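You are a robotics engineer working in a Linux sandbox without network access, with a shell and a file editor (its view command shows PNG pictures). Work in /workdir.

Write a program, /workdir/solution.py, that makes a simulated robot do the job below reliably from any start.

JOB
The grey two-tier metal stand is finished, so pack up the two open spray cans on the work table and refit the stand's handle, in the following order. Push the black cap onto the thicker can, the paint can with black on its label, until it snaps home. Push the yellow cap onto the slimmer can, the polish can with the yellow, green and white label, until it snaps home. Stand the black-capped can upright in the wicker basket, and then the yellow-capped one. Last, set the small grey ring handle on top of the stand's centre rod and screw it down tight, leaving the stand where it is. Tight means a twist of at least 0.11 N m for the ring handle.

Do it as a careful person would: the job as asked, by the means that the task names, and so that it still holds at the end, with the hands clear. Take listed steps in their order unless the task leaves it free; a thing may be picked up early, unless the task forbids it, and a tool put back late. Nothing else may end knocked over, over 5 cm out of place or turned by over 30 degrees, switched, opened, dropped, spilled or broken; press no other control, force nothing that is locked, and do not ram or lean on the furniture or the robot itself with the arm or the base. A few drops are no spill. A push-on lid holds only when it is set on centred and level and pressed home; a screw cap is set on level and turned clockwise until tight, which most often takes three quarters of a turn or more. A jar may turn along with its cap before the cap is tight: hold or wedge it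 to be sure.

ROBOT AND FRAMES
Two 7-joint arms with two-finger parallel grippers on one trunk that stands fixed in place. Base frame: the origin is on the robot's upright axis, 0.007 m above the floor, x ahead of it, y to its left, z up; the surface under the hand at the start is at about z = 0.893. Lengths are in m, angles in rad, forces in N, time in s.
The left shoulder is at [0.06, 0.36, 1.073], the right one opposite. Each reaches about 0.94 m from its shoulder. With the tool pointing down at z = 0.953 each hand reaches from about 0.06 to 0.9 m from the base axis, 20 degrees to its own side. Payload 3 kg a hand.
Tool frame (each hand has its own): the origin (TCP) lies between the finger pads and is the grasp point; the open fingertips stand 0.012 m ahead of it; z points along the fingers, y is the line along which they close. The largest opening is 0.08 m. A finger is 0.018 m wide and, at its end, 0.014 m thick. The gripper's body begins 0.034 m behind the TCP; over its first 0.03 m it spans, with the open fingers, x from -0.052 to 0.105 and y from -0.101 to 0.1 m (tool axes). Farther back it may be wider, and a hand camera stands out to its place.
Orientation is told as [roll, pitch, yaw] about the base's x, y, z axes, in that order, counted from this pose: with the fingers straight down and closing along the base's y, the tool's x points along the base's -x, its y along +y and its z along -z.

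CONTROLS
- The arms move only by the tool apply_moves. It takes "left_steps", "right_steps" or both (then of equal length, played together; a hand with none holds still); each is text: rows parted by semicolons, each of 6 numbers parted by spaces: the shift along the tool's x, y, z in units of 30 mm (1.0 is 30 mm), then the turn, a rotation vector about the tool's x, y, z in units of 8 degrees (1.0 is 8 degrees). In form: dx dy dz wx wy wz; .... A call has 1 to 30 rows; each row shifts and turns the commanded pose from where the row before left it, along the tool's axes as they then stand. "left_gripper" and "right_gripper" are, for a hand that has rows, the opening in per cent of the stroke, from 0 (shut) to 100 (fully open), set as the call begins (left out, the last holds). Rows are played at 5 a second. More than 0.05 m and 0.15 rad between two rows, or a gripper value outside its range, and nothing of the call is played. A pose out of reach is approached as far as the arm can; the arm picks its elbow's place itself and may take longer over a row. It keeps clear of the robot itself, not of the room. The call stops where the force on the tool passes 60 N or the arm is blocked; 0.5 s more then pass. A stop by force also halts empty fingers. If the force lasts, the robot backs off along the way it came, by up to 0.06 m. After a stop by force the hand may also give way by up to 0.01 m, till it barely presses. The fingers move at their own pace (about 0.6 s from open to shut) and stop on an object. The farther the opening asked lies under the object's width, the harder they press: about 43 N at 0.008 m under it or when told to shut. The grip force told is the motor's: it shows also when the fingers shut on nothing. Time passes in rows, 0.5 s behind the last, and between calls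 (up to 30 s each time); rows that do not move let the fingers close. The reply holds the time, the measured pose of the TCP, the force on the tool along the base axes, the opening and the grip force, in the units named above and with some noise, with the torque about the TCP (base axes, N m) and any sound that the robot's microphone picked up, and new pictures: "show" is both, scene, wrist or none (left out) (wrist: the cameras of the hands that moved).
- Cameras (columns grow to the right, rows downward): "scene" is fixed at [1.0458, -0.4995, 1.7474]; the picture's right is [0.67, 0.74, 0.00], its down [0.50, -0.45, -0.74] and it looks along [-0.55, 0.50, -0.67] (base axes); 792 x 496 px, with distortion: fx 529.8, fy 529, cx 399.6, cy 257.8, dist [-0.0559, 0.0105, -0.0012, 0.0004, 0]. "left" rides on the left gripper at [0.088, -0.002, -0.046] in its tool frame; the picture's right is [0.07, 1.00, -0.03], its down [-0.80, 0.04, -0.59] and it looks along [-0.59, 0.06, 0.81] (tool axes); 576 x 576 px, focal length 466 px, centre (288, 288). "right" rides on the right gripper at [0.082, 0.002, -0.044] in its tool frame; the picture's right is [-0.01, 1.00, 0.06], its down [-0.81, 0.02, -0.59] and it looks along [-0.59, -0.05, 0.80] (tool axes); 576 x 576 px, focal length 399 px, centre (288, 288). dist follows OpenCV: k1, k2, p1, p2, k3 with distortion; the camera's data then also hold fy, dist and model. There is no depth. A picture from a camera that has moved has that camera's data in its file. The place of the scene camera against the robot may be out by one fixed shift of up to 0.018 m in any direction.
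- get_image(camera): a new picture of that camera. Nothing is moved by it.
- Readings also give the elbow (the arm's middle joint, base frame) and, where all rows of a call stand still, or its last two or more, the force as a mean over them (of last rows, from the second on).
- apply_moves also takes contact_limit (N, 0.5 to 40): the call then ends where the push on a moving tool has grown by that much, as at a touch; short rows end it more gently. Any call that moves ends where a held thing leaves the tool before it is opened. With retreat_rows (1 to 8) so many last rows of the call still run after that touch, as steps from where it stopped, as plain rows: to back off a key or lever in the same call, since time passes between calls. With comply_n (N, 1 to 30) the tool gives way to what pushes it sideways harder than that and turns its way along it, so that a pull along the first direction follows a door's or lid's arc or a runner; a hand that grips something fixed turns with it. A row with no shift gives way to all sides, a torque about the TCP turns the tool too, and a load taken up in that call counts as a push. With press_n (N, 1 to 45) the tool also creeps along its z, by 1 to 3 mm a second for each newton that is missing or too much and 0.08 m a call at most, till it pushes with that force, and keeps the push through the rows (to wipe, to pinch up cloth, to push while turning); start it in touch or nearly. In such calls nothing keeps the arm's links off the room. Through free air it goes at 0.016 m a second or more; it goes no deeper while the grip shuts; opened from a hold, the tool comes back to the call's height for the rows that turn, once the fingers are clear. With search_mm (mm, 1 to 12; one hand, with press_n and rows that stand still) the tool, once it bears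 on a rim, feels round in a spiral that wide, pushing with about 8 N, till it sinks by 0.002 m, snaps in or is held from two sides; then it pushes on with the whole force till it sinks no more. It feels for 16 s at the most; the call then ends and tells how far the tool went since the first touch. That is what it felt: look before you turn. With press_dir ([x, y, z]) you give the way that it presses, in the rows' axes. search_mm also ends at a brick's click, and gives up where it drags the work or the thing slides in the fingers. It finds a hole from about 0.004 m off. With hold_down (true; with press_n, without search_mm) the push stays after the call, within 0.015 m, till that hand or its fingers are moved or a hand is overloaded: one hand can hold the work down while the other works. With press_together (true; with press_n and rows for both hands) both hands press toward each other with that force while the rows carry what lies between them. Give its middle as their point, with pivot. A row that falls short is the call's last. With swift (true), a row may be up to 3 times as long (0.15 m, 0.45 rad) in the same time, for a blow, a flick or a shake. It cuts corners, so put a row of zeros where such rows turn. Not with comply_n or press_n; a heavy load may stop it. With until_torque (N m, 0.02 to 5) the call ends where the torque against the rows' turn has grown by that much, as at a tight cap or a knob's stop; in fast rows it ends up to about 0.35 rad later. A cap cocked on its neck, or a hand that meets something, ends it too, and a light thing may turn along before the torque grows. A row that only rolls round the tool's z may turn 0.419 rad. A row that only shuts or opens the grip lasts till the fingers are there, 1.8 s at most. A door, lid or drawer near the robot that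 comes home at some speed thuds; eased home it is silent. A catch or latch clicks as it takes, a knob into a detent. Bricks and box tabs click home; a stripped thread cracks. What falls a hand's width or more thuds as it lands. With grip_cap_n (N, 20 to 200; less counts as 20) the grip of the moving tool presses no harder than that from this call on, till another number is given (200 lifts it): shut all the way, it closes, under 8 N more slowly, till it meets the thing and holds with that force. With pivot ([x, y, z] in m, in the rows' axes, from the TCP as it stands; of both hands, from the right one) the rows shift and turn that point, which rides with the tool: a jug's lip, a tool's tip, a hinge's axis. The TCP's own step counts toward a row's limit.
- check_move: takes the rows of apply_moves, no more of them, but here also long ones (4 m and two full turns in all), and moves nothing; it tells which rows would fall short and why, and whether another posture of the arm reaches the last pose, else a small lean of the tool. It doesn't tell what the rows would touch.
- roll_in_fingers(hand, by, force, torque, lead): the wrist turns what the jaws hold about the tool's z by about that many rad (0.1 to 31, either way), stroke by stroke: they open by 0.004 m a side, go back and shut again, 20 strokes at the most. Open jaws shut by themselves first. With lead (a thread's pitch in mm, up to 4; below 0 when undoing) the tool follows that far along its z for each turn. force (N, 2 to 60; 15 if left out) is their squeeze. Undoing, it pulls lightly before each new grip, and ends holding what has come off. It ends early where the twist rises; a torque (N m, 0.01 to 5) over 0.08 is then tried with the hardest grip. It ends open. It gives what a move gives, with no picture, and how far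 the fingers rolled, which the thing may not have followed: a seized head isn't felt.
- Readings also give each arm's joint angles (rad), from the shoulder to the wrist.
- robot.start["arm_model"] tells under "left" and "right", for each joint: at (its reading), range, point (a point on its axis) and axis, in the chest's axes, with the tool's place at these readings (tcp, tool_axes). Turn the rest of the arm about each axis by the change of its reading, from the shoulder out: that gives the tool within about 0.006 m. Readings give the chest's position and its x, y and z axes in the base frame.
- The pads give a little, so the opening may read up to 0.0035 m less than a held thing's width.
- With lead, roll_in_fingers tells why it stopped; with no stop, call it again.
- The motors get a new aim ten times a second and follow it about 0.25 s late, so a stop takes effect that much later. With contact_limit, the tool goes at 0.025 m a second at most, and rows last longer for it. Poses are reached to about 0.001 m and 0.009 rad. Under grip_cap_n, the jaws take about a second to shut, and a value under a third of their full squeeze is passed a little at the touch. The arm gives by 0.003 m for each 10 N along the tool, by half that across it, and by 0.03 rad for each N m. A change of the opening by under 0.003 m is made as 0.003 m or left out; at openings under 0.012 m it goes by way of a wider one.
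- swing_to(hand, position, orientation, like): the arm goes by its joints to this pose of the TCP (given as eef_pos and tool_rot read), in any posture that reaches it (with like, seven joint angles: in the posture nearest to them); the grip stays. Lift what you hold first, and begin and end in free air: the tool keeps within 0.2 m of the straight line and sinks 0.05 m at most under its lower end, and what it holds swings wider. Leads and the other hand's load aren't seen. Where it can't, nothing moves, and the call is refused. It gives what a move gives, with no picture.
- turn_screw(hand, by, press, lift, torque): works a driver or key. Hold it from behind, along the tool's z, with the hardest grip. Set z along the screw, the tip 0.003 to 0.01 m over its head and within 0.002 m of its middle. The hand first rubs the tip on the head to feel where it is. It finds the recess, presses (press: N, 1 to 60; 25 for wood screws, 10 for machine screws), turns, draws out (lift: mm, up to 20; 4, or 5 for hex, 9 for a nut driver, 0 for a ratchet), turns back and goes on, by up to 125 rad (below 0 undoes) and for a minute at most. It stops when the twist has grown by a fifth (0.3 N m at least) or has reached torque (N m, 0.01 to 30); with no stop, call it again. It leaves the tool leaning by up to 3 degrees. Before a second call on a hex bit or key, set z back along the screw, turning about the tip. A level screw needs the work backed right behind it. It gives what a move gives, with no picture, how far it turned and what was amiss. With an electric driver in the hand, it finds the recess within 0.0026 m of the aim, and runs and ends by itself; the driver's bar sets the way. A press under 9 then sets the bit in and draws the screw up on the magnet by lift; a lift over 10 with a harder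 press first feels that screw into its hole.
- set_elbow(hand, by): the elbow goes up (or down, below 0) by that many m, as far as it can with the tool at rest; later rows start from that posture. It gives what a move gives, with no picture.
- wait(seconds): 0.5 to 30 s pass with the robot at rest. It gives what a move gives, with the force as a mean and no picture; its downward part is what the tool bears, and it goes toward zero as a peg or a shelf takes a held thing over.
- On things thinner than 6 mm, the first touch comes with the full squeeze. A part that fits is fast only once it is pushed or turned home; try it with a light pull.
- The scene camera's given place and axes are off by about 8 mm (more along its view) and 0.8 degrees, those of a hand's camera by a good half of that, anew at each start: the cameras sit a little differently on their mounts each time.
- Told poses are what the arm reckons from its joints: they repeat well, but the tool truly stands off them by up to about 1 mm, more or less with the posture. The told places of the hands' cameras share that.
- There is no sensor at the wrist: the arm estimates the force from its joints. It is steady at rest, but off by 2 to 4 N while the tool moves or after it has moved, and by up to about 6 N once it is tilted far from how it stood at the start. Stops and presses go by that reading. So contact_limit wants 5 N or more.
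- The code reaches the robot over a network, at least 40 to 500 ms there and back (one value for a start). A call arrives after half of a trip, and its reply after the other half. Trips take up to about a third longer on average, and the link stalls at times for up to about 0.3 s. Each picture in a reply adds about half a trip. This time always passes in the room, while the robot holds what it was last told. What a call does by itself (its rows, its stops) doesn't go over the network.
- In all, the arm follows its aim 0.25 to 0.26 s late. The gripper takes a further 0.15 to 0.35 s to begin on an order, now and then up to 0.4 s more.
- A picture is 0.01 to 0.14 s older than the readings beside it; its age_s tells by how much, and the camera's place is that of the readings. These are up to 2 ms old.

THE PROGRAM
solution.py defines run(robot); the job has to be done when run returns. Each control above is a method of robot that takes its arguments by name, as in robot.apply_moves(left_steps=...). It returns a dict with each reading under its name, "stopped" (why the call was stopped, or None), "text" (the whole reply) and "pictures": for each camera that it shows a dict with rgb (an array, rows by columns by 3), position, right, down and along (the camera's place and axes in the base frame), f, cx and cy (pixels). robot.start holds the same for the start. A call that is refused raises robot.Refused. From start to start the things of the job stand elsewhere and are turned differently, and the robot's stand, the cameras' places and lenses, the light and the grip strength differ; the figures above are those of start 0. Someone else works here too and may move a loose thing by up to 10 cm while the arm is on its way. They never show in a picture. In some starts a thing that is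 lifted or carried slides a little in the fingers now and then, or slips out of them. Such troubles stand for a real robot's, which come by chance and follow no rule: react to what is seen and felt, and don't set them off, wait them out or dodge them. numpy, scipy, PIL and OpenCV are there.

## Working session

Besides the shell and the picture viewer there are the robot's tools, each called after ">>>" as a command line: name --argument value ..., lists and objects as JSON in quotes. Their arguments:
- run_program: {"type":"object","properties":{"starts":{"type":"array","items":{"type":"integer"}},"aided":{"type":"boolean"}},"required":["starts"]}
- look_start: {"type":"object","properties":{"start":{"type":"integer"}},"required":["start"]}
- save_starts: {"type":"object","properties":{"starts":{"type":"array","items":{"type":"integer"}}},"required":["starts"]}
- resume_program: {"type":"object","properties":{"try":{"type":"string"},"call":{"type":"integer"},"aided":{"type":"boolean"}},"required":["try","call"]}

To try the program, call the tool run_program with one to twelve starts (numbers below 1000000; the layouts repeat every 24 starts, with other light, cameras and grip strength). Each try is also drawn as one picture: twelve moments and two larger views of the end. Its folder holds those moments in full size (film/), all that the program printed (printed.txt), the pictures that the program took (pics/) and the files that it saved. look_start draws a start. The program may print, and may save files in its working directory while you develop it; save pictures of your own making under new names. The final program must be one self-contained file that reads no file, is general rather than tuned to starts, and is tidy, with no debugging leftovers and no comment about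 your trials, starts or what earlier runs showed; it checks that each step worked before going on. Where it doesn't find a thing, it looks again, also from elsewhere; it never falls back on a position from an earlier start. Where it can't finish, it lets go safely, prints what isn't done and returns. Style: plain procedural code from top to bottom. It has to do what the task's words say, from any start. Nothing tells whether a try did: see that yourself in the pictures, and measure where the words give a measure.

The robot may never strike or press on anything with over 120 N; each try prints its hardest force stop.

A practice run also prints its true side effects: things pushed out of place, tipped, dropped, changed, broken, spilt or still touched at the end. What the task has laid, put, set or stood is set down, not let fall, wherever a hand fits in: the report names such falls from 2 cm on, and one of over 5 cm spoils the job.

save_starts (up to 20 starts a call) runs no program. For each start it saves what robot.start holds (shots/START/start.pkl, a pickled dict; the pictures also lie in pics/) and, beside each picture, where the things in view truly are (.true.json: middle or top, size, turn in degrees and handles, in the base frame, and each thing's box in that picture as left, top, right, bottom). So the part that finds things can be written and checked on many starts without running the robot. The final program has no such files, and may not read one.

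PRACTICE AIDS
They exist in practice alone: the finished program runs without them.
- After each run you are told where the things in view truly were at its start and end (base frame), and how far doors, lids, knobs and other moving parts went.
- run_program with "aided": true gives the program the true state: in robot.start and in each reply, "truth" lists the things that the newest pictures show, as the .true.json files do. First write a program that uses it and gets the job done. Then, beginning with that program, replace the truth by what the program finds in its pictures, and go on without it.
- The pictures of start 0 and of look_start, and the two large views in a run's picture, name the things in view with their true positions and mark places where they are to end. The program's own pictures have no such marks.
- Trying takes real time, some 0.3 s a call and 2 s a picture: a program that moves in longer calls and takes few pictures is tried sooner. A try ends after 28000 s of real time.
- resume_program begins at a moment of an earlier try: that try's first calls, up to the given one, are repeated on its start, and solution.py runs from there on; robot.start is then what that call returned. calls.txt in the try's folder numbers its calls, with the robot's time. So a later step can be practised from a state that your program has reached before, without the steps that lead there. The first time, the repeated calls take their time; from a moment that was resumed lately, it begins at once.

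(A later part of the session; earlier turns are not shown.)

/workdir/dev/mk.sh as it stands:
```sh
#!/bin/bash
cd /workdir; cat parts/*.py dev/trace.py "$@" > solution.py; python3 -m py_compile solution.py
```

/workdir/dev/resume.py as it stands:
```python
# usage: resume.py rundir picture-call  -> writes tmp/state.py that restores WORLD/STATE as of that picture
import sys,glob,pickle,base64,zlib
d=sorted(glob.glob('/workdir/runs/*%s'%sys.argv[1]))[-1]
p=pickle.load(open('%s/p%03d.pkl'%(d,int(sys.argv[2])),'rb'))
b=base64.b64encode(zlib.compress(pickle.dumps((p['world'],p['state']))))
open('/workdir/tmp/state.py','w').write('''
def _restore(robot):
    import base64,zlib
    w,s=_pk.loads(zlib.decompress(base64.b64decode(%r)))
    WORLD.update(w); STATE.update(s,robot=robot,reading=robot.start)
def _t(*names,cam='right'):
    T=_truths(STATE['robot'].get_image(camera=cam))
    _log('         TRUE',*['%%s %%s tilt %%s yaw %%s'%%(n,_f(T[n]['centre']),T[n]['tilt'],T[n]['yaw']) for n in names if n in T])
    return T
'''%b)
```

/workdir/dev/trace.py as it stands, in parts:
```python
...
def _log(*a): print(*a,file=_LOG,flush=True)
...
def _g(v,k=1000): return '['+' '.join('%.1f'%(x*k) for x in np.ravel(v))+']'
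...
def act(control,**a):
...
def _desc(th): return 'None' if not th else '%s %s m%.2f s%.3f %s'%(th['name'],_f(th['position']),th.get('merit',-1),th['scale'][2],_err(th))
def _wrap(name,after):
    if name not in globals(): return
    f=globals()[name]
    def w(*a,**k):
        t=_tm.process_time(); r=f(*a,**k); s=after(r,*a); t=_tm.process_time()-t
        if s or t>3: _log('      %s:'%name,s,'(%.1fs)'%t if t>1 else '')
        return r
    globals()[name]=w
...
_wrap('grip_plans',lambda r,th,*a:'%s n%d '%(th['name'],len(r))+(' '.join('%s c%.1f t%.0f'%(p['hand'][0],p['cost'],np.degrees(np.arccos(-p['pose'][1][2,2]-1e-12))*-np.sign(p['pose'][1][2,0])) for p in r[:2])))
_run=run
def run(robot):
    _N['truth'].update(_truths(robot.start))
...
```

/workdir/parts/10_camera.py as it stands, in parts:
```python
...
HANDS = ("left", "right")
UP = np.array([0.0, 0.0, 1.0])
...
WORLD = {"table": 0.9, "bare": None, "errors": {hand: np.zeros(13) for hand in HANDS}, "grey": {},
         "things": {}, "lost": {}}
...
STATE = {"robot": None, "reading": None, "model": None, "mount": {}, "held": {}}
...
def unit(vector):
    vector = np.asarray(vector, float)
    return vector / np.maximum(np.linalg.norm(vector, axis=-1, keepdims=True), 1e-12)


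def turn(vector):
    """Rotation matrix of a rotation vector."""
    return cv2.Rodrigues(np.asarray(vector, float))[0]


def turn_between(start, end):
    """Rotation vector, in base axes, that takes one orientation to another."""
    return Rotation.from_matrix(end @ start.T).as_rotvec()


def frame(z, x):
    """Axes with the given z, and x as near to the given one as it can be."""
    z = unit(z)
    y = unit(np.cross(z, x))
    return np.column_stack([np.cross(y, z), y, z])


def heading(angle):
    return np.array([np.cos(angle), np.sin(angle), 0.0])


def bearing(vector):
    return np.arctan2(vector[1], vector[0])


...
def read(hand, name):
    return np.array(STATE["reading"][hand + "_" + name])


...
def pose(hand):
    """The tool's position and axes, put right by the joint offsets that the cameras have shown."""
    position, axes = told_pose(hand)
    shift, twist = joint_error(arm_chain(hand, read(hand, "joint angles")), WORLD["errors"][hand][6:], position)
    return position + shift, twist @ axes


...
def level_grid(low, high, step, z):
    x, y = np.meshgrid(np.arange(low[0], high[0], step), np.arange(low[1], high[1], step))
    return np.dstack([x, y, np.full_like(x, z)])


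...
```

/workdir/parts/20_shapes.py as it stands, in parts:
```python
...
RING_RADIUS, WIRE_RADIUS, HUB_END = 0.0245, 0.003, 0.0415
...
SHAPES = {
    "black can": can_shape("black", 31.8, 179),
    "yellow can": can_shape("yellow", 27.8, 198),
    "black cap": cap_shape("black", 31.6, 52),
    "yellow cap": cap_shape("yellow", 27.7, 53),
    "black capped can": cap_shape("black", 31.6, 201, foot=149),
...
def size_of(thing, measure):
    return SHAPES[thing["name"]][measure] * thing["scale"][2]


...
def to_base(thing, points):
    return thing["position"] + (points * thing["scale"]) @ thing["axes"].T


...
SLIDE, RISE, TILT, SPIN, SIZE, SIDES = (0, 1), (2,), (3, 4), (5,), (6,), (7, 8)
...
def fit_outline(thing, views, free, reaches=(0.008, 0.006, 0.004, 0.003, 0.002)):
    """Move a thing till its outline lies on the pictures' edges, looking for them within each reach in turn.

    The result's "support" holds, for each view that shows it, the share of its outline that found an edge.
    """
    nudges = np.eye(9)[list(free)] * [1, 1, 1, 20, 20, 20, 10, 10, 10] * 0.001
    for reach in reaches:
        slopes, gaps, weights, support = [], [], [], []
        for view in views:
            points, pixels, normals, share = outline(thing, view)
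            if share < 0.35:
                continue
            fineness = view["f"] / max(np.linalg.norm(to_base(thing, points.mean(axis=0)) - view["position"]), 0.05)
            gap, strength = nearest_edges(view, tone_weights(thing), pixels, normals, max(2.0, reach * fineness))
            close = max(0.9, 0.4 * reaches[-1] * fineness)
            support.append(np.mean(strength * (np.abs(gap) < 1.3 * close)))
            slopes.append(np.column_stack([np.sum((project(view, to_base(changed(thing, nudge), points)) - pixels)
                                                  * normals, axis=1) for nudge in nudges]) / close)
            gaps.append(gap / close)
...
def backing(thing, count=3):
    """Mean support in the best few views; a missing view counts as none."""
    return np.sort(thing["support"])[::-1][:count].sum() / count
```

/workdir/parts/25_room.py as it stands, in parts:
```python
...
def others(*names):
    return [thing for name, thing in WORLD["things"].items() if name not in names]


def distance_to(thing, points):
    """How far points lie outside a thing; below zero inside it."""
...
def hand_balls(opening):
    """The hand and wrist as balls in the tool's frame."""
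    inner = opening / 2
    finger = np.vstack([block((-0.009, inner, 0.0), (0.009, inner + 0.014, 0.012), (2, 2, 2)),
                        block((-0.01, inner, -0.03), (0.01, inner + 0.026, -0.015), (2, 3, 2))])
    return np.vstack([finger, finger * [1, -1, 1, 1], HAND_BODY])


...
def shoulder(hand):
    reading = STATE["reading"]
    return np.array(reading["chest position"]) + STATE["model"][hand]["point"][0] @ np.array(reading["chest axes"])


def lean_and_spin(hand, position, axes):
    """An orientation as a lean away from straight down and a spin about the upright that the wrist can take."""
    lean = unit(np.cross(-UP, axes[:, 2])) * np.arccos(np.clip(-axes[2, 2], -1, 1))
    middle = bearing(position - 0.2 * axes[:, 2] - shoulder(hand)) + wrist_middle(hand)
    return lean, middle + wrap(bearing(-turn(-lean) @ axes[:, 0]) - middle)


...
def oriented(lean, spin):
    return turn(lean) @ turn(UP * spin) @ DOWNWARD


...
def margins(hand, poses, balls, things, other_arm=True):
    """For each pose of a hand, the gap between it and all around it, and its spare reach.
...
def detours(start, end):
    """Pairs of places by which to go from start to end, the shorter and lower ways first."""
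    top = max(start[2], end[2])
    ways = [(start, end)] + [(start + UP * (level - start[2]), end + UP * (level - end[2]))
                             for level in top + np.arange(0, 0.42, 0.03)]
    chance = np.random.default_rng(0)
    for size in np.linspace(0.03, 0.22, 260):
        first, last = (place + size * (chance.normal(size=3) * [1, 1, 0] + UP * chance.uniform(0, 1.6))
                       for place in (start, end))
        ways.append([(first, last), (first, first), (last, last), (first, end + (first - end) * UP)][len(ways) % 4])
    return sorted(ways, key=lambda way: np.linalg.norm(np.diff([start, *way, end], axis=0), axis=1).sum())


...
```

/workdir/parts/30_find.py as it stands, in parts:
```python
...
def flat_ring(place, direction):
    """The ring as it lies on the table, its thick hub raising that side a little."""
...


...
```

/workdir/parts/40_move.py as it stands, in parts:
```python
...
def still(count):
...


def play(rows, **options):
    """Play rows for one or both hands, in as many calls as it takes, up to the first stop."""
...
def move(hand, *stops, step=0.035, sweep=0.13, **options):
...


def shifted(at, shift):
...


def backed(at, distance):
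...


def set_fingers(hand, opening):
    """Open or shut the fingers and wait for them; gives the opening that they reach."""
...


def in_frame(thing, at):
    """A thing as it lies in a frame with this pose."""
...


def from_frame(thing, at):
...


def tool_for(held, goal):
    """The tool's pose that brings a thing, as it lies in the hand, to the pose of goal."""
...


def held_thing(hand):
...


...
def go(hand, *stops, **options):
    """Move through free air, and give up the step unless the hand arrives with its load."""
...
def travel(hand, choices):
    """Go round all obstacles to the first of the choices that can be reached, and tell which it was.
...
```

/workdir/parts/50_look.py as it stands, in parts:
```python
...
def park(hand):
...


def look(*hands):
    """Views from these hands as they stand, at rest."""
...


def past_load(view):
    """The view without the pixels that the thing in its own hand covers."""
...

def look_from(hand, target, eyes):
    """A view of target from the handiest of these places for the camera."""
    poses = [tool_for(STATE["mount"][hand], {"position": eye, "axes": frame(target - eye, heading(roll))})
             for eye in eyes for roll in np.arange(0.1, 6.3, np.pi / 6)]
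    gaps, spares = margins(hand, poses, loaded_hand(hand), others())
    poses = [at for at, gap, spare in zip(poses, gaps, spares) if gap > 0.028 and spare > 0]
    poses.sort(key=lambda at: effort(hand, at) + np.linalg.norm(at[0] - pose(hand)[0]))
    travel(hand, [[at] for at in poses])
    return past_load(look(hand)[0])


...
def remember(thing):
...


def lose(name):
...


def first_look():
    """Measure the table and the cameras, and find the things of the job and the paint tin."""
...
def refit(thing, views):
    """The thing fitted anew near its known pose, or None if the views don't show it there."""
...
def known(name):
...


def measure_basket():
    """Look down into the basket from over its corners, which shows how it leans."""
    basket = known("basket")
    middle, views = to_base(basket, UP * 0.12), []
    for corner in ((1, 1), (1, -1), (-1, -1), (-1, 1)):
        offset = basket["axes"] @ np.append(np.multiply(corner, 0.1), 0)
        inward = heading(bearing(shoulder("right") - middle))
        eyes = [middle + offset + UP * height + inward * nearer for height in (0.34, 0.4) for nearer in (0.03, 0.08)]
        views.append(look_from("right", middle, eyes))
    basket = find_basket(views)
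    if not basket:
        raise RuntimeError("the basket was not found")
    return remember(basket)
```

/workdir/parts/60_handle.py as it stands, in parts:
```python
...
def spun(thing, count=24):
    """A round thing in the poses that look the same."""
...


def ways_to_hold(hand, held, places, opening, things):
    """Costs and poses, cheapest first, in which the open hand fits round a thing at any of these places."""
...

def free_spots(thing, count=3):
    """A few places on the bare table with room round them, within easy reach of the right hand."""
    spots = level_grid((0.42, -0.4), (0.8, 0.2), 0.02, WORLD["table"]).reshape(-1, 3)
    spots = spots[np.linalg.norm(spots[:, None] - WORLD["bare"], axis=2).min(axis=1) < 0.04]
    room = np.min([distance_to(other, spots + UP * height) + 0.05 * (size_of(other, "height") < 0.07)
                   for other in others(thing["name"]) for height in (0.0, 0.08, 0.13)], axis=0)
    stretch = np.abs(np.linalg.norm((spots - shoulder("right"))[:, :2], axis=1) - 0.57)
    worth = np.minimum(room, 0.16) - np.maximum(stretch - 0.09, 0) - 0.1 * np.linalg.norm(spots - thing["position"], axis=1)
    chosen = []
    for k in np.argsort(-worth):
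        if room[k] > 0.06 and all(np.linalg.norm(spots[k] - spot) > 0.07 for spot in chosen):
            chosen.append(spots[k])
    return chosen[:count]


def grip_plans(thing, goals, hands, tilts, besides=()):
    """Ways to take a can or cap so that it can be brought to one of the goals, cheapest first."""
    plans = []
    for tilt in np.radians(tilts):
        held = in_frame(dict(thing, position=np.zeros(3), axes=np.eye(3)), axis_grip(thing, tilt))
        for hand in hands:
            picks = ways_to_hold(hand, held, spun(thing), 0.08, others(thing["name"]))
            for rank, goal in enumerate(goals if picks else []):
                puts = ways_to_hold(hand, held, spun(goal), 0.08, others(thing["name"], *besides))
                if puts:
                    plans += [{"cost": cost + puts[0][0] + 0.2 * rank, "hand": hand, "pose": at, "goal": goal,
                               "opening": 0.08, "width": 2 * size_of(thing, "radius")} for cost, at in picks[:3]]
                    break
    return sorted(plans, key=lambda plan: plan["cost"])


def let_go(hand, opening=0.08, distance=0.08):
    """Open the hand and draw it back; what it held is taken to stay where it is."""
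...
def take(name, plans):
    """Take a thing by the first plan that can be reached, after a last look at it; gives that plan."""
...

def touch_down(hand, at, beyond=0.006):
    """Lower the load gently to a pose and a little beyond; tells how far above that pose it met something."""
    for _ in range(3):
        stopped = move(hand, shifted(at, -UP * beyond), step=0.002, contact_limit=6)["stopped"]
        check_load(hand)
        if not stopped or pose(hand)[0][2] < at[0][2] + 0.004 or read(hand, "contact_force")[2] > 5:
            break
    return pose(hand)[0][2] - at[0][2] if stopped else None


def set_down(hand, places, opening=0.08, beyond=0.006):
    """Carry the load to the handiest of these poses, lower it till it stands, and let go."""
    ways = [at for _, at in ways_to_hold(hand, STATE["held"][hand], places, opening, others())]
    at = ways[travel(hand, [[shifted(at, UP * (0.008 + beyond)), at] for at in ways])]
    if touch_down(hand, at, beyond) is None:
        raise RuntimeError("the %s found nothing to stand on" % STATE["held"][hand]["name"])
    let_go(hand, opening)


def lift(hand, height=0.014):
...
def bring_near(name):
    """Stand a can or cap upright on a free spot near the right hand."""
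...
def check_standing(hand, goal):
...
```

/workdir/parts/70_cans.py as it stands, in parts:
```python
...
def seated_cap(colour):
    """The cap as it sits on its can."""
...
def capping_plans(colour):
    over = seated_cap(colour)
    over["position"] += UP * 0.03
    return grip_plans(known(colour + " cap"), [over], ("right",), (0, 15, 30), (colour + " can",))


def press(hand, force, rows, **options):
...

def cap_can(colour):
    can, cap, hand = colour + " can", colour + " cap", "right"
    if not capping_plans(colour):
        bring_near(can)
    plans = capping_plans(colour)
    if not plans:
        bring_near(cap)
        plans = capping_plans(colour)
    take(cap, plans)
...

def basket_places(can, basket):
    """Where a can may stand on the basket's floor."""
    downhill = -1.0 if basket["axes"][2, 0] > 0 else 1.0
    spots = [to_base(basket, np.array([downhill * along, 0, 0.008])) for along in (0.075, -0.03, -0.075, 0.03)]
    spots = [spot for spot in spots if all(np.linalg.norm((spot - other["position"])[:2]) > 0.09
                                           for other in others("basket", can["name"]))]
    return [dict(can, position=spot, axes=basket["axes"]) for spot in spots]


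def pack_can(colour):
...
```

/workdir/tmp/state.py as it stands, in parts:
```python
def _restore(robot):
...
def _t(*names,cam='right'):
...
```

```bash
cd /workdir && python3 - <<'E'
s=open('parts/20_shapes.py').read()
s=s.replace("if share < 0.35:","if share < 0.25:")
s+='''def fit_best(guesses, views, free, reaches):
    """The best fit from among the few guesses that lie nearest to edges as they are."""
    rated = [fit_outline(guess, views, free[:1], reaches[:1])["support"].sum() for guess in guesses]
    fits = [fit_outline(guesses[k], views, free, reaches) for k in sorted({0, *np.argsort(rated)[-4:]})]
    return max(fits, key=lambda thing: thing["support"].sum() + 0.03 * (thing is fits[0]))


'''
open('parts/20_shapes.py','w').write(s)

s=open('parts/25_room.py').read()
s=s.replace('''    return sorted(ways, key=lambda way: np.linalg.norm(np.diff([start, *way, end], axis=0), axis=1).sum())''','''    return sorted(ways, key=lambda way: np.linalg.norm(np.diff([start, *way, end], axis=0) * [1, 1, 2], axis=1).sum())''')
open('parts/25_room.py','w').write(s)

s=open('parts/60_handle.py').read()
a=s.index('def free_spots'); b=s.index('def grip_plans')
s=s[:a]+'''def free_spots(thing, reach=0.75, count=3):
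    """A few places on the bare table near a thing, with room round them, within this reach of the right shoulder."""
    spots = level_grid((0.4, -0.4), (0.85, 0.2), 0.02, WORLD["table"]).reshape(-1, 3)
    spots = spots[np.linalg.norm(spots[:, None] - WORLD["bare"], axis=2).min(axis=1) < 0.04]
    room = np.min([distance_to(other, spots + UP * height) + 0.04 * (size_of(other, "height") < 0.07)
                   for other in others(thing["name"]) for height in (0.0, 0.08, 0.13)], axis=0)
    stretch = np.maximum(np.linalg.norm((spots - shoulder("right"))[:, :2], axis=1) - reach, 0)
    worth = np.minimum(room, 0.14) - 2 * stretch - 0.3 * np.linalg.norm(spots - thing["position"], axis=1)
    chosen = []
    for k in np.argsort(-worth):
        if room[k] > 0.06 and all(np.linalg.norm(spots[k] - spot) > 0.06 for spot in chosen):
            chosen.append(spots[k])
    return chosen[:count]


'''+s[b:]
s=s.replace('''def touch_down(''','''def measure_load(hand, views):
    """See how the load lies in the hand now; gives how far it has slid since it was last seen."""
    held, at = STATE["held"][hand], pose(hand)
    views, down = [in_frame(view, at) for view in views], -UP @ at[1]
    guesses = [from_frame(held, (down * slid, turn([0, swing, 0])))
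               for slid in np.arange(0, 0.03, 0.002) for swing in (0.0, -0.1, 0.1)]
    seen = fit_best(guesses, views, (0, 2), (0.003, 0.003, 0.002, 0.002))
    seen = fit_outline(seen, views, (0, 1, 2, 4), (0.002, 0.002, 0.0015))
    grip = -held["position"] @ held["axes"] / held["scale"]
    slid = np.linalg.norm(to_base(seen, grip)) + 0.03 * np.linalg.norm(turn_between(held["axes"], seen["axes"]))
    if backing(seen, 1) < 0.35 or slid < 0.004:
        return 0.0
    STATE["held"][hand] = seen
    return slid


def touch_down(''')
s=s.replace('''    if touch_down(hand, at, beyond) is None:''','''    if touch_down(hand, at, beyond) is None:''')
open('parts/60_handle.py','w').write(s)

s=open('parts/70_cans.py').read()
a=s.index('def cap_can'); b=s.index('def basket_places')
s=s[:a]+'''def fetch_cap(colour):
    """Take the cap, first bringing the can or the cap to a better place if the hand could not join them."""
    for name in (colour + " can", colour + " cap"):
        if not capping_plans(colour):
            bring_near(name)
    take(colour + " cap", capping_plans(colour))
    lift("right")


def over_can(hand, colour):
    """Carry the cap over its can and look at both; gives the tool's pose for the seated cap."""
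    name = colour + " can"
    ways = [at for _, at in ways_to_hold(hand, STATE["held"][hand], spun(seated_cap(colour)), 0.08, others(name))]
    travel(hand, [[shifted(at, UP * 0.06), at] for at in ways])
    views = look(hand)
    measure_load(hand, views)
    can = refit(known(name), [past_load(views[0])])
    if not can:
        lose(name)
        raise RuntimeError("the %s is not where it was" % name)
    remember(can)
    level = frame(UP, held_thing(hand)["axes"][:, 0])
    return tool_for(STATE["held"][hand], dict(seated_cap(colour), axes=level))


def cap_can(colour):
    hand = "right"
    if hand not in STATE["held"]:
        fetch_cap(colour)
    at = over_can(hand, colour)
    go(hand, shifted(at, UP * 0.035), step=0.01)
    move(hand, shifted(at, UP * 0.012), step=0.005, contact_limit=6)
    touch_down(hand, at)
    snapped = "snap" in press(hand, 45, still(12))["text"]
    press(hand, 1, still(10))
    del STATE["held"][hand]
    let_go(hand)
    if not snapped:
        raise RuntimeError("the %s cap did not snap home" % colour)
    remember(dict(WORLD["things"].pop(colour + " can"), name=colour + " capped can"))
    check_standing(hand, known(colour + " capped can"))


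'''+s[b:]
s=s.replace('over["position"] += UP * 0.03','over["position"] += UP * 0.04')
open('parts/70_cans.py','w').write(s)

s=open('parts/50_look.py').read()
s=s.replace('''def look_from(hand, target, eyes):
    """A view of target from the handiest of these places for the camera."""''','''def point_camera(hand, target, eyes):
    """Bring the camera to the handiest of these places, facing target."""''')
s=s.replace('''    travel(hand, [[at] for at in poses])
    return past_load(look(hand)[0])
''','''    travel(hand, [[at] for at in poses])
''')
s=s.replace('''        views.append(look_from("right", middle, eyes))''','''        point_camera("right", middle, eyes)
        views += look("right")''')
open('parts/50_look.py','w').write(s)
E
cat > parts/80_ring.py <<'E'
# ---------------------------------------------------------------- the ring handle

HUB_OPENING, WIRE_OPENING = 0.036, 0.024
# How the ring lies in the hand that pinches the top of its loop, with the hub pointing along the fingers.
PINCHED = {"position": np.array([0.0, 0.0, RING_RADIUS - 0.002]), "axes": frame([0, 1, 0], UP)}


def flat_grip(ring, spot, direction):
    """The tool pointing down at a spot of the lying ring, with its fingertips just clear of what that lies on."""
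    position = np.append(to_base(ring, spot)[:2], ring["position"][2] + 0.008)
    return position, frame(-UP, ring["axes"] @ heading(direction))


def hub_plans(ring):
    held = in_frame(ring, flat_grip(ring, np.array([0.038, 0, 0]), 0.0))
    return [{"cost": cost, "hand": "right", "pose": at, "opening": HUB_OPENING, "width": 0.016}
            for cost, at in ways_to_hold("right", held, [ring], HUB_OPENING, others("ring"))]


def lay_ring_ready():
    """Take the ring by its wire and lay it where the right hand has room to take its hub."""
    ring, plans = known("ring"), []
    goals = [flat_ring(spot, angle) for spot in free_spots(ring, 0.68, 2) for angle in np.arange(0, 6.2, np.pi / 8)]
    goals = sorted(((plan["cost"], goal) for goal in goals for plan in hub_plans(goal)), key=lambda pair: pair[0])[:8]
    for hand, angle, side in itertools.product(HANDS, np.radians(np.arange(60, 301, 15)), (-1, 1)):
        held = in_frame(ring, flat_grip(ring, RING_RADIUS * heading(angle), angle + side * np.pi / 2))
        for cost, at in ways_to_hold(hand, held, [ring], WIRE_OPENING, others("ring")):
            plans += [{"cost": cost + more + later + 0.2 * np.linalg.norm(turn_between(ring["axes"], goal["axes"])),
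                       "hand": hand, "pose": at, "goal": goal, "opening": WIRE_OPENING, "width": 0.007}
                      for later, goal in goals for more, _ in ways_to_hold(hand, held, [goal], WIRE_OPENING, others("ring"))]
    plan = take("ring", sorted(plans, key=lambda plan: plan["cost"]))
    lift(plan["hand"])
    set_down(plan["hand"], [plan["goal"]], WIRE_OPENING, 0.004)
    check_standing(plan["hand"], plan["goal"])


def measure_ring(hand, views):
    """See from both hands how the ring lies in the one that holds it."""
    held, at = STATE["held"][hand], pose(hand)
    views, down = [in_frame(view, at) for view in views], -UP @ at[1]
    guesses = [from_frame(held, (down * slid, turn([0, swing, 0])))
               for slid in np.arange(0, 0.015, 0.002) for swing in sorted(np.arange(-0.6, 0.61, 0.06), key=abs)]
    seen = fit_best(guesses, views, SLIDE + RISE + TILT + SPIN, (0.003, 0.002, 0.002, 0.0015, 0.0015))
    if backing(seen, 1) < 0.3:
        raise RuntimeError("the ring can't be made out in the %s hand" % hand)
    STATE["held"][hand] = seen
    return held_thing(hand)


def hand_over():
    """The right hand shows the ring by its hub, and the left pinches the top of its loop."""
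    places = [(np.array([x, y, WORLD["table"] + height]), frame([0, 1, -1], [0, -1, -1]))
              for height in (0.2, 0.26, 0.32) for x in (0.43, 0.37, 0.5) for y in (-0.05, 0.0, -0.1)]
    pinches = [tool_for(PINCHED, from_frame(STATE["held"]["right"], at)) for at in places]
    rooms = [margins(hand, poses, hand_balls(0.04), others(), False)
             for hand, ats in (("right", places), ("left", pinches)) for poses in (ats, [backed(at, 0.08) for at in ats])]
    good = np.all([(gaps > 0.025) & (spares > 0) for gaps, spares in rooms], axis=0)
    travel("right", [[at] for at, fine in zip(places, good) if fine])
    set_fingers("left", 0.04)
    travel("left", [[backed(tool_for(PINCHED, held_thing("right")), 0.09)]])
    at = tool_for(PINCHED, measure_ring("right", look(*HANDS)))
    go("left", backed(at, 0.04), step=0.015)
    go("left", at, step=0.01, contact_limit=10)
    width = set_fingers("left", 0.0)
    if not 0.003 < width < 0.01:
        let_go("left", 0.04)
        raise RuntimeError("the left hand missed the ring")
    STATE["held"]["left"] = dict(STATE["held"].pop("right"), width=width, **PINCHED)
    let_go("right", HUB_OPENING, 0.1)
    measure_ring("left", look(*HANDS))


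def on_rod(hand):
    """The tool's pose that sets the ring's hub upright on the stand's rod."""
    ring = held_thing(hand)
    flat = unit(ring["axes"][:, 2] * [1, 1, 0])
    top = to_base(known("stand"), UP * SHAPES["stand"]["height"])
    return tool_for(STATE["held"][hand], {"position": top + UP * HUB_END, "axes": frame(flat, -UP)})


def set_ring_on():
    hand = "left"
    top = to_base(known("stand"), UP * SHAPES["stand"]["height"])
    outward = bearing(top - shoulder(hand))
    poses = [(top + UP * (HUB_END + RING_RADIUS + 0.02), oriented([0, 0, 0], outward + spin)) for spin in (1.0, 0.5, 0.0)]
    travel(hand, [[at] for at in poses])
    towards = bearing(shoulder("right") - top)
    point_camera("right", top + UP * 0.02, [top + heading(towards + angle) * away + UP * height
                                            for angle in (-0.4, 0, 0.4) for away in (0.26, 0.32, 0.4) for height in (0.1, 0.16)])
    views = look(*HANDS)
    measure_ring(hand, views)
    stand = refit(known("stand"), views)
    if not stand:
        lose("stand")
        raise RuntimeError("the stand is not where it was")
    remember(stand)
    at = on_rod(hand)
    go(hand, shifted(at, UP * 0.01), step=0.005, sweep=0.05)
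    if touch_down(hand, at, 0.005) is None:
        raise RuntimeError("the ring missed the rod")
    look(*HANDS)


def roll(hand, angle, sweep, **options):
    """Turn the tool clockwise about the stand's rod; gives how far it turned."""
    start, axis = pose(hand), known("stand")["position"]
    stops = [(axis + turn(-UP * part) @ (start[0] - axis), turn(-UP * part) @ start[1])
             for part in np.linspace(0, angle, int(abs(angle) / sweep) + 2)[1:]]
    move(hand, *stops, sweep=1.0, **options)
    return lean_and_spin(hand, *start)[1] - lean_and_spin(hand, *pose(hand))[1]


def screw_ring():
    hand = "left"
    for stroke in range(8):
        press(hand, 15, still(4))
        turned = roll(hand, np.pi, 0.11, press_n=15, until_torque=0.25)
        stopped = STATE["reading"]["stopped"]
        if stopped:
            roll(hand, 0.3, 0.03, press_n=15, until_torque=0.25)
        press(hand, 1, still(6))
        if stopped:
            break
        set_fingers(hand, 0.08)
        roll(hand, -np.pi, 0.14)
        set_fingers(hand, 0.0)
    del STATE["held"][hand]
    let_go(hand, distance=0.03)
    look(*HANDS)


def fit_ring():
    if not STATE["held"]:
        if not any(plan["cost"] < 1.2 for plan in hub_plans(known("ring"))):
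            lay_ring_ready()
        take("ring", hub_plans(known("ring")))
        lift("right")
    if "right" in STATE["held"]:
        hand_over()
    set_ring_on()
    screw_ring()


E
sed -i '1i import itertools\n' parts/10_camera.py
cat > parts/90_job.py <<'E'
# ---------------------------------------------------------------- the job

def run(robot):
    STATE.update(robot=robot, reading=robot.start)
    STATE["model"] = {hand: {key: np.array(value) for key, value in robot.start["arm_model"][hand].items()}
                      for hand in HANDS}
    first_look()
    for colour in ("black", "yellow"):
        cap_can(colour)
    for colour in ("black", "yellow"):
        pack_can(colour)
    fit_ring()
    for hand in HANDS:
        park(hand)
E
python3 - <<'E'
s=open('/workdir/dev/trace.py').read()
s=s.replace("_run=run\n","""def _held(r,hand,*a):
    h=STATE['held'][hand]
    return '%s %s sup %s | '%(r if np.isscalar(r) else '',_g(h['position']),np.round(h.get('support',0),2))+_desc(held_thing(hand))
_wrap('measure_load',_held); _wrap('measure_ring',_held)
_run=run
""")
open('/workdir/dev/trace.py','w').write(s)
E
cat > dev/l.sh <<'E'
#!/bin/bash
# usage: l.sh rundir [from [to]] : compact log
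d=$(ls -d /workdir/runs/*$1 | tail -1)
awk -v a=${2:-0} -v b=${3:-9999} '{ if ($1 ~ /^[0-9]+$/) n=$1; if (n>=a && n<=b) print }' $d/log.txt | if [ -z "$Q" ]; then sed 's/ q \[[^]]*\]//'; else cat; fi | sed 's/^ *//; s/-0\([] ]\)/0\1/g' | grep -v "${X:-^$}"
E
chmod +x dev/l.sh; dev/mk.sh
```

```text
(no output)
```

>>> run_program --starts '[44,47,36]' --aided true

```text
start 44: the program ran to its end; ended at 235 s after 95 calls; force stops 0; side effects: polish aerosol/cap is still touched; picture: runs/019_start44/film.png
truly, at the start (base frame, m): spray can middle [0.795, -0.013, 0.983], turned 10.0 degrees; furniture polish can middle [0.642, -0.128, 0.995], turned 53.0 degrees; wicker basket top [0.583, -0.333, 0.899], turned -176.0 degrees; two-tier stand middle [0.588, 0.379, 1.041], turned -3.0 degrees
truly, at the end (base frame, m): spray can middle [0.661, -0.327, 0.99], turned -14.0 degrees; furniture polish can middle [0.639, -0.13, 0.995], turned 53.0 degrees; wicker basket top [0.583, -0.333, 0.899], turned -176.0 degrees; two-tier stand middle [0.588, 0.379, 1.041], turned -3.0 degrees; lid middle [0.552, -0.34, 1.088], turned 126.0 degrees; lid middle [0.661, -0.327, 1.076], turned 166.0 degrees; wicker basket middle [0.583, -0.333, 0.953], turned -176.0 degrees
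the yellow capped can found nothing to stand on

start 47: the program ran to its end; ended at 173 s after 67 calls; force stops 0; side effects: spray paint/cap is still touched; picture: runs/019_start47/film.png
truly, at the start (base frame, m): spray can middle [0.833, -0.074, 0.997], turned 140.0 degrees; furniture polish can middle [0.624, 0.134, 1.002], turned 23.0 degrees; wicker basket top [0.672, -0.492, 0.93], turned 77.0 degrees; two-tier stand middle [0.563, 0.419, 1.055], turned 97.0 degrees; white paint lid middle [0.808, 0.234, 1.002], turned 85.0 degrees
truly, at the end (base frame, m): spray can middle [0.833, -0.075, 0.997], turned 140.0 degrees; furniture polish can middle [0.618, 0.128, 1.002], turned 22.0 degrees; wicker basket top [0.672, -0.492, 0.93], turned 77.0 degrees; two-tier stand middle [0.563, 0.419, 1.055], turned 97.0 degrees; lid middle [0.698, -0.411, 1.087], turned 96.0 degrees; wicker basket middle [0.676, -0.488, 0.983], turned 77.0 degrees; pillar candle middle [1.085, -0.378, 0.965], turned 128.0 degrees
the black capped can found nothing to stand on

start 36: the program ran to its end; ended at 238 s after 95 calls; force stops 0; side effects: polish aerosol/cap is still touched; picture: runs/019_start36/film.png
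truly, at the start (base frame, m): spray can middle [0.881, -0.223, 0.976], turned 12.0 degrees; furniture polish can middle [0.687, 0.069, 0.989], turned 179.0 degrees; wicker basket top [0.579, -0.587, 0.916], turned 73.0 degrees; two-tier stand middle [0.687, 0.245, 1.041], turned -9.0 degrees; lid middle [0.475, 0.039, 0.917], turned 97.0 degrees
truly, at the end (base frame, m): spray can middle [0.605, -0.51, 0.993], turned -5.0 degrees; furniture polish can middle [0.683, 0.062, 0.989], turned 179.0 degrees; wicker basket top [0.579, -0.586, 0.917], turned 73.0 degrees; two-tier stand middle [0.687, 0.245, 1.041], turned -9.0 degrees; lid middle [0.576, -0.591, 1.097], turned 110.0 degrees; lid middle [0.608, -0.501, 1.072], turned 18.0 degrees; wicker basket middle [0.581, -0.58, 0.972], turned 73.0 degrees; plastic scraper middle [0.522, -0.612, 0.904], turned 82.0 degrees
the yellow capped can found nothing to stand on
```

```bash
cd /workdir; X='point_camera\|look<\|check_load\|grip_plans' dev/l.sh 019_start47 16; echo;  X='point_camera\|look<\|check_load\|grip_plans' dev/l.sh 019_start44 58
```

```text
16 t72 go<travel<over_can r [833 -76 1156] [0 -30 15] F [0 0 -1] Tz-0.21 w68.0
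measure_load: 0.0 [18.9 0.0 32.7] sup [0.97] | black cap [834 -76 1119] m0.97 s1.034 err[0.5 1.0 -0.3] tilt 0.4/1 
remember: black can [835 -73 904] m0.89 s1.034 err[1.6 0.9 -0.2] tilt 0.0/0 
18 t75 go<cap_can r [835 -73 1132] [0 -30 15] F [-1 -1 2] Tz-0.26 w68.0
19 t76 cap_can r [835 -73 1109] [1 -30 14] F [-1 1 0] Tz-0.06 w68.0
20 t79 touch_down<cap_can r [835 -73 1096] [0 -30 14] F [0 -1 2] Tz-0.10 w68.0 STOP 9 (right hand): touch
22 t84 press<cap_can r [834 -73 1095] [1 -32 14] F [4 -1 44] Tz-0.14 w68.0 heard: snap
23 t86 press<cap_can r [836 -73 1095] [0 -30 14] F [-1 0 1] Tz-0.21 w68.0
24 t87 set_fingers<let_go<cap_can r [836 -74 1095] [0 -30 15] F [-1 0 0] Tz-0.13 w79.8
25 t89 let_go<cap_can r [798 -84 1163] [0 -30 15] F [0 0 0] Tz-0.18 w79.8
remember: black capped can [835 -73 904] m0.89 s1.034 err[1.6 0.9 -0.2] tilt 0.0/0 
remember: black capped can [833 -75 904] m0.82 s1.034 err[-0.4 0.4 -0.2] tilt 0.0/0 
28 t94 go<travel<take r [433 38 1015] [0 -15 45] F [0 0 0] Tz-0.24 w79.8
remember: yellow cap [449 53 904] m1.00 s0.982 err[1.0 0.5 -0.7] tilt 0.0/0 
30 t96 go<take<fetch_cap r [436 41 1000] [0 -15 44] F [-2 -1 0] Tz-0.12 w79.8
31 t99 go<take<fetch_cap r [450 54 932] [0 -15 45] F [0 0 2] Tz-0.17 w79.8
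32 t101 set_fingers<take<fetch_cap r [450 54 932] [0 -15 45] F [-1 -2 6] Tz-0.20 w51.3
33 t102 go<lift<fetch_cap r [450 54 946] [0 -15 45] F [1 0 -2] Tz-0.16 w51.3
35 t107 go<travel<over_can r [625 134 1156] [0 -15 45] F [0 0 0] Tz-0.11 w51.3
measure_load: 0.009889898079484606 [0.2 -0.6 33.4] sup [1.] | yellow cap [631 139 1123] m1.00 s0.982 err[5.9 6.3 -5.1] tilt 1.6/0 
remember: yellow can [624 135 904] m0.87 s0.982 err[0.4 0.8 -0.5] tilt 0.0/0 
37 t110 go<cap_can r [618 130 1136] [0 -14 45] F [0 -1 1] Tz-0.03 w54.7
38 t111 cap_can r [619 130 1113] [0 -13 45] F [-1 -1 1] Tz-0.06 w56.2
39 t114 touch_down<cap_can r [620 130 1098] [1 -14 45] F [0 1 4] Tz0.01 w56.2
40 t117 press<cap_can r [621 131 1095] [0 -15 45] F [6 3 42] Tz-0.15 w56.2 heard: snap
41 t119 press<cap_can r [620 130 1096] [0 -14 45] F [0 1 -1] Tz-0.12 w56.2
42 t120 set_fingers<let_go<cap_can r [620 130 1095] [0 -13 45] F [0 1 1] Tz-0.04 w80.2
43 t122 let_go<cap_can r [607 116 1173] [0 -13 45] F [1 0 0] Tz-0.16 w80.2
remember: yellow capped can [624 135 904] m0.87 s0.982 err[0.4 0.8 -0.5] tilt 0.0/0 
remember: yellow capped can [618 129 904] m0.95 s0.982 err[-0.1 0.8 -0.5] tilt 0.0/0 
remember: basket [672 -494 920] m1.00 s0.948 err[0.3 -1.1 -2.2] tilt 5.3/6 
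59 t153 go<travel<take r [791 -84 1172] [0 -30 15] F [-1 0 0] Tz-0.10 w80.2
remember: black capped can [832 -75 904] m0.82 s1.034 err[-0.7 0.3 -0.2] tilt 0.0/0 
61 t155 go<take<pack_can r [799 -84 1158] [0 -30 15] F [-1 0 0] Tz-0.12 w80.2
62 t158 go<take<pack_can r [833 -74 1096] [0 -30 15] F [-1 -1 0] Tz0.00 w80.2
63 t160 set_fingers<take<pack_can r [833 -75 1096] [0 -30 15] F [-1 -1 0] Tz-0.01 w68.0
64 t161 go<lift<pack_can r [832 -74 1110] [0 -30 15] F [0 0 -2] Tz-0.11 w68.0 heard: pop
66 t168 go<travel<set_down r [697 -410 1135] [-5 -27 4] F [-1 0 2] Tz-0.18 w68.0
67 t172 touch_down<set_down<pack_can r [698 -410 1098] [-4 -27 4] F [0 -1 2] Tz0.02 w68.0
ERROR the black capped can found nothing to stand on
cpu 44

remember: basket [582 -334 893] m1.00 s0.942 err[-0.8 -0.6 2.0] tilt 0.9/0 
60 t158 go<travel<take r [776 -24 1154] [0 -15 30] F [-1 -3 -1] Tz0.13 w79.8
remember: black capped can [796 -11 892] m0.73 s1.027 err[0.4 0.4 0.7] tilt 0.0/0 
62 t160 go<take<pack_can r [780 -18 1142] [0 -15 30] F [-2 -1 -1] Tz0.18 w79.8
63 t164 go<take<pack_can r [796 -9 1073] [0 -15 30] F [-2 -2 0] Tz0.10 w79.8
64 t166 set_fingers<take<pack_can r [796 -10 1073] [0 -15 30] F [-1 -2 0] Tz0.17 w67.6
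65 t168 go<lift<pack_can r [796 -8 1088] [0 -15 30] F [-1 -1 -10] Tz-0.03 w67.6
route:  (4.0s)
67 t178 go<travel<set_down r [662 -331 1103] [1 -15 4] F [-2 2 -8] Tz0.00 w67.6
68 t182 touch_down<set_down<pack_can r [662 -330 1082] [1 -15 4] F [-2 -1 -9] Tz0.16 w67.6 STOP 15 (right hand): touch
remember: black capped can [661 -327 900] m0.73 s1.027 err[-135.2 -317.7 9.1] tilt 1.0/0 
70 t184 set_fingers<let_go<set_down r [661 -329 1082] [1 -15 4] F [-2 -1 -1] Tz0.06 w79.8
71 t186 let_go<set_down<pack_can r [641 -332 1159] [1 -15 4] F [-2 -1 -2] Tz0.15 w79.8
remember: black capped can [658 -325 900] m0.53 s1.027 err[-2.4 -0.0 2.1] tilt 1.0/0 
remember: basket [582 -333 895] m0.99 s0.923 err[-1.0 -0.6 2.9] tilt 1.2/0 
87 t216 go<travel<take r [639 -129 1178] [0 0 15] F [-2 -1 0] Tz0.10 w79.8
remember: yellow capped can [640 -130 892] m0.64 s1.051 err[0.5 0.7 0.8] tilt 0.0/0 
89 t218 go<take<pack_can r [639 -130 1163] [0 0 15] F [-2 -1 0] Tz0.15 w79.8
90 t222 go<take<pack_can r [639 -130 1092] [0 0 15] F [-1 -2 -2] Tz0.07 w79.8
91 t224 set_fingers<take<pack_can r [639 -130 1092] [0 0 15] F [-1 -2 -1] Tz0.08 w60.3
92 t225 go<lift<pack_can r [639 -130 1106] [0 0 15] F [0 -1 -6] Tz-0.02 w60.3
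94 t231 go<travel<set_down r [552 -340 1125] [1 0 19] F [-2 -1 1] Tz0.11 w60.3 heard: pop
95 t235 touch_down<set_down<pack_can r [552 -339 1087] [1 0 19] F [0 -1 0] Tz0.21 w60.3
ERROR the yellow capped can found nothing to stand on
cpu 49
```

```bash
cd /workdir && X='point_camera\|look<\|check_load\|grip_plans' dev/l.sh 019_start36 64 | grep 'lift\|set_down' ; python3 dev/resume.py 019_start47 60; cat > tmp/x.py <<'E'
def _run(robot):
    _restore(robot); h='right'
    for k in range(12):
        r=play({h:[np.r_[(UP*0.0005)@pose(h)[1]/0.03,0,0,0]]+still(3)}); _log(r['right_contact_force'])
        if 'pop' in r['text']: break
    _t('black can','black cap')
    if 'pop' in r['text']: return
    for s in (0.002,0.004,0.008,0.016,0.03):
        r=move(h,shifted(pose(h),UP*s),step=0.04); _t('black can','black cap')
        if 'pop' in r['text']: break
        move(h,shifted(pose(h),-UP*s),step=0.002)
E
dev/mk.sh tmp/state.py tmp/x.py
```

```text
64 t166 go<lift<pack_can r [880 -225 1076] [0 -30 15] F [0 -2 -3] Tz-0.30 w62.6
66 t174 go<travel<set_down r [612 -509 1103] [-5 -27 0] F [-1 -2 -2] Tz0.10 w62.6
67 t178 touch_down<set_down<pack_can r [612 -508 1080] [-5 -27 0] F [1 0 0] Tz-0.30 w62.6 STOP 15 (right hand): touch
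69 t180 set_fingers<let_go<set_down r [611 -508 1080] [-5 -27 0] F [0 -1 2] Tz-0.28 w79.8
70 t182 let_go<set_down<pack_can r [576 -501 1151] [-5 -27 0] F [0 -1 -1] Tz-0.19 w79.8
91 t223 go<lift<pack_can r [684 63 1098] [0 -14 45] F [1 -2 -1] Tz-0.25 w57.4
93 t232 go<travel<set_down r [527 -518 1234] [-4 -10 43] F [-1 0 1] Tz-0.23 w57.4
94 t233 go<travel<set_down r [577 -593 1136] [-4 -10 43] F [0 0 1] Tz-0.26 w57.4
95 t238 touch_down<set_down<pack_can r [576 -592 1098] [-4 -9 44] F [0 -1 1] Tz0.01 w57.4
```

>>> resume_program --try "019_start47" --call 63 --aided true

```text
start 47: the program ran to its end; ended at 162 s after 2 calls; force stops 0; side effects: spray paint/cap is still touched; picture: runs/020_start47/film.png
truly, at the start (base frame, m): spray can middle [0.833, -0.074, 0.997], turned 140.0 degrees; furniture polish can middle [0.624, 0.134, 1.002], turned 23.0 degrees; wicker basket top [0.672, -0.492, 0.93], turned 77.0 degrees; two-tier stand middle [0.563, 0.419, 1.055], turned 97.0 degrees; white paint lid middle [0.808, 0.234, 1.002], turned 85.0 degrees
truly, at the end (base frame, m): spray can middle [0.833, -0.075, 0.997], turned 140.0 degrees; furniture polish can middle [0.618, 0.128, 1.002], turned 22.0 degrees; two-tier stand middle [0.563, 0.419, 1.055], turned 97.0 degrees; lid middle [0.833, -0.075, 1.085], turned 109.0 degrees; lid middle [0.618, 0.128, 1.094], turned 60.0 degrees; white paint lid middle [0.808, 0.234, 1.002], turned 85.0 degrees; wooden plaque middle [1.089, -0.215, 0.914], turned 59.0 degrees; zip bag middle [1.032, 0.136, 0.908], its own corners [[1.135, 0.067, 0.914], [1.091, 0.245, 0.914], [0.929, 0.205, 0.913], [0.974, 0.026, 0.913]], 100% lying open; white paint tin middle [0.808, 0.234,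 0.952], turned 85.0 degrees; pillar candle middle [1.085, -0.378, 0.965], turned 128.0 degrees
```

```bash
cd /workdir && dev/l.sh 020_start47
```

```text
1 t162 _run r [833 -74 1097] [0 -30 15] F [-1 -1 2] Tz-0.07 w68.0 heard: pop
[-0.8, -0.9, 1.9]
TRUE black can [833 -75 997] tilt 0 yaw 140.0 black cap [833 -75 1085] tilt 0 yaw 109.0
cpu 1
```

```bash
cd /workdir && grep -h heard runs/019_start*/log.txt | sed 's/ q \[[^]]*\]//'; dev/l.sh 019_start36 87 91; sed -n 60,65p runs/019_start47/calls.txt;  cat > tmp/x.py <<'E'
def _run(robot):
    _restore(robot); h='right'
    T=_t('black can','black cap'); _log(pose(h)[0], (pose(h)[0]-T['black can']['centre'])@pose(h)[1][:,1])
    for w in (0.074,0.071,0.068,0.065):
        r=play({h:still(3)},right_gripper=100*w/0.08); _t('black can','black cap')
    for k in range(8):
        r=play({h:[np.r_[(UP*0.0007)@pose(h)[1]/0.03,0,0,0]]+still(3)})
        if 'pop' in r['text']: return
    _t('black can','black cap')
    for s in (0.004,0.016,0.03):
        r=move(h,shifted(pose(h),UP*s),step=0.04); _t('black can','black cap')
        if 'pop' in r['text']: return
        move(h,shifted(pose(h),-UP*s),step=0.002)
    set_fingers(h,0);  act('wait',seconds=2); _t('black can','black cap')
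E
dev/mk.sh tmp/state.py tmp/x.py
```

```text
 22 t85 press<cap_can r [882 -224 1060] [-0 -32 15] F [-1 -2 44] Tz-0.18 w62.6 heard: snap
 40 t120 press<cap_can r [685 64 1083] [-0 -14 60] F [1 1 45] Tz-0.13 w57.1 heard: snap
 41 t122 press<cap_can r [684 62 1084] [-0 -13 60] F [0 -1 1] Tz-0.27 w57.1 heard: pop
 23 t86 press<cap_can r [795 -10 1078] [-0 -32 30] F [1 -2 45] Tz0.12 w67.6 heard: snap
 41 t120 press<cap_can r [638 -129 1090] [-0 0 45] F [3 2 45] Tz0.03 w59.8 heard: snap
 94 t231 go<travel<set_down r [552 -340 1125] [1 0 19] F [-2 -1 1] Tz0.11 w60.3 heard: pop
 22 t84 press<cap_can r [834 -73 1095] [1 -32 14] F [4 -1 44] Tz-0.14 w68.0 heard: snap
 40 t117 press<cap_can r [621 131 1095] [0 -15 45] F [6 3 42] Tz-0.15 w56.2 heard: snap
 64 t161 go<lift<pack_can r [832 -74 1110] [-0 -30 15] F [0 0 -2] Tz-0.11 w68.0 heard: pop
87 t215 look<take<pack_can r [670 45 1164] [0 -15 45] F [1 -2 0] Tz-0.06 w79.8
remember: yellow capped can [684 62 890] m0.98 s0.997 err[1.3 -0.3 -0.1] tilt 0.0/0 
88 t216 go<take<pack_can r [671 48 1152] [0 -15 45] F [0 -1 2] Tz0.05 w79.8
89 t220 go<take<pack_can r [684 62 1084] [0 -15 45] F [1 -2 2] Tz-0.03 w79.8
90 t221 set_fingers<take<pack_can r [684 63 1084] [0 -14 45] F [-1 -2 1] Tz-0.33 w57.4
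91 t223 go<lift<pack_can r [684 63 1098] [0 -14 45] F [1 -2 -1] Tz-0.25 w57.4
60 153.6 s apply_moves
61 154.8 s apply_moves
62 158.2 s apply_moves
63 159.9 s apply_moves
64 161.2 s apply_moves
65 162.8 s check_move
```

>>> resume_program --try "019_start47" --call 62 --aided true

```text
start 47: the program ran to its end; ended at 167 s after 10 calls; force stops 0; side effects: spray paint/cap is still touched; picture: runs/021_start47/film.png
truly, at the start (base frame, m): spray can middle [0.833, -0.074, 0.997], turned 140.0 degrees; furniture polish can middle [0.624, 0.134, 1.002], turned 23.0 degrees; wicker basket top [0.672, -0.492, 0.93], turned 77.0 degrees; two-tier stand middle [0.563, 0.419, 1.055], turned 97.0 degrees; white paint lid middle [0.808, 0.234, 1.002], turned 85.0 degrees
truly, at the end (base frame, m): spray can middle [0.833, -0.075, 0.997], turned 140.0 degrees; furniture polish can middle [0.618, 0.128, 1.002], turned 22.0 degrees; two-tier stand middle [0.563, 0.419, 1.055], turned 97.0 degrees; lid middle [0.833, -0.075, 1.085], turned 109.0 degrees; lid middle [0.618, 0.128, 1.094], turned 60.0 degrees; white paint lid middle [0.808, 0.234, 1.002], turned 85.0 degrees; wooden plaque middle [1.089, -0.215, 0.914], turned 59.0 degrees; zip bag middle [1.032, 0.136, 0.908], its own corners [[1.135, 0.067, 0.914], [1.091, 0.245, 0.914], [0.929, 0.205, 0.913], [0.974, 0.026, 0.913]], 100% lying open; white paint tin middle [0.808, 0.234, 0.952], turned 85.0 degrees; pillar candle middle [1.085, -0.378, 0.965], turned 128.0 degrees
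```

```bash
cd /workdir && dev/l.sh 021_start47
```

```text
TRUE black can [833 -75 997] tilt 0 yaw 140.0 black cap [833 -75 1084] tilt 0 yaw 109.0
[ 0.8325 -0.074   1.0954] 0.0005106889278497082
1 t160 _run r [833 -74 1096] [0 -30 15] F [-1 -1 0] Tz0.01 w74.1
TRUE black can [833 -75 997] tilt 0 yaw 140.0 black cap [833 -75 1084] tilt 0 yaw 109.0
2 t161 _run r [833 -74 1096] [0 -30 15] F [-1 -1 0] Tz0.00 w71.1
TRUE black can [833 -75 997] tilt 0 yaw 140.0 black cap [833 -75 1084] tilt 0 yaw 109.0
3 t163 _run r [833 -74 1096] [0 -30 15] F [-1 -1 0] Tz0.01 w68.0
TRUE black can [833 -75 997] tilt 0 yaw 140.0 black cap [833 -75 1084] tilt 0 yaw 109.0
4 t164 _run r [833 -74 1096] [0 -30 15] F [-1 -1 0] Tz-0.01 w68.0
TRUE black can [833 -75 997] tilt 0 yaw 140.0 black cap [833 -75 1084] tilt 0 yaw 109.0
5 t167 _run r [833 -74 1097] [0 -30 15] F [0 1 2] Tz-0.28 w68.0 heard: pop
cpu 1
```

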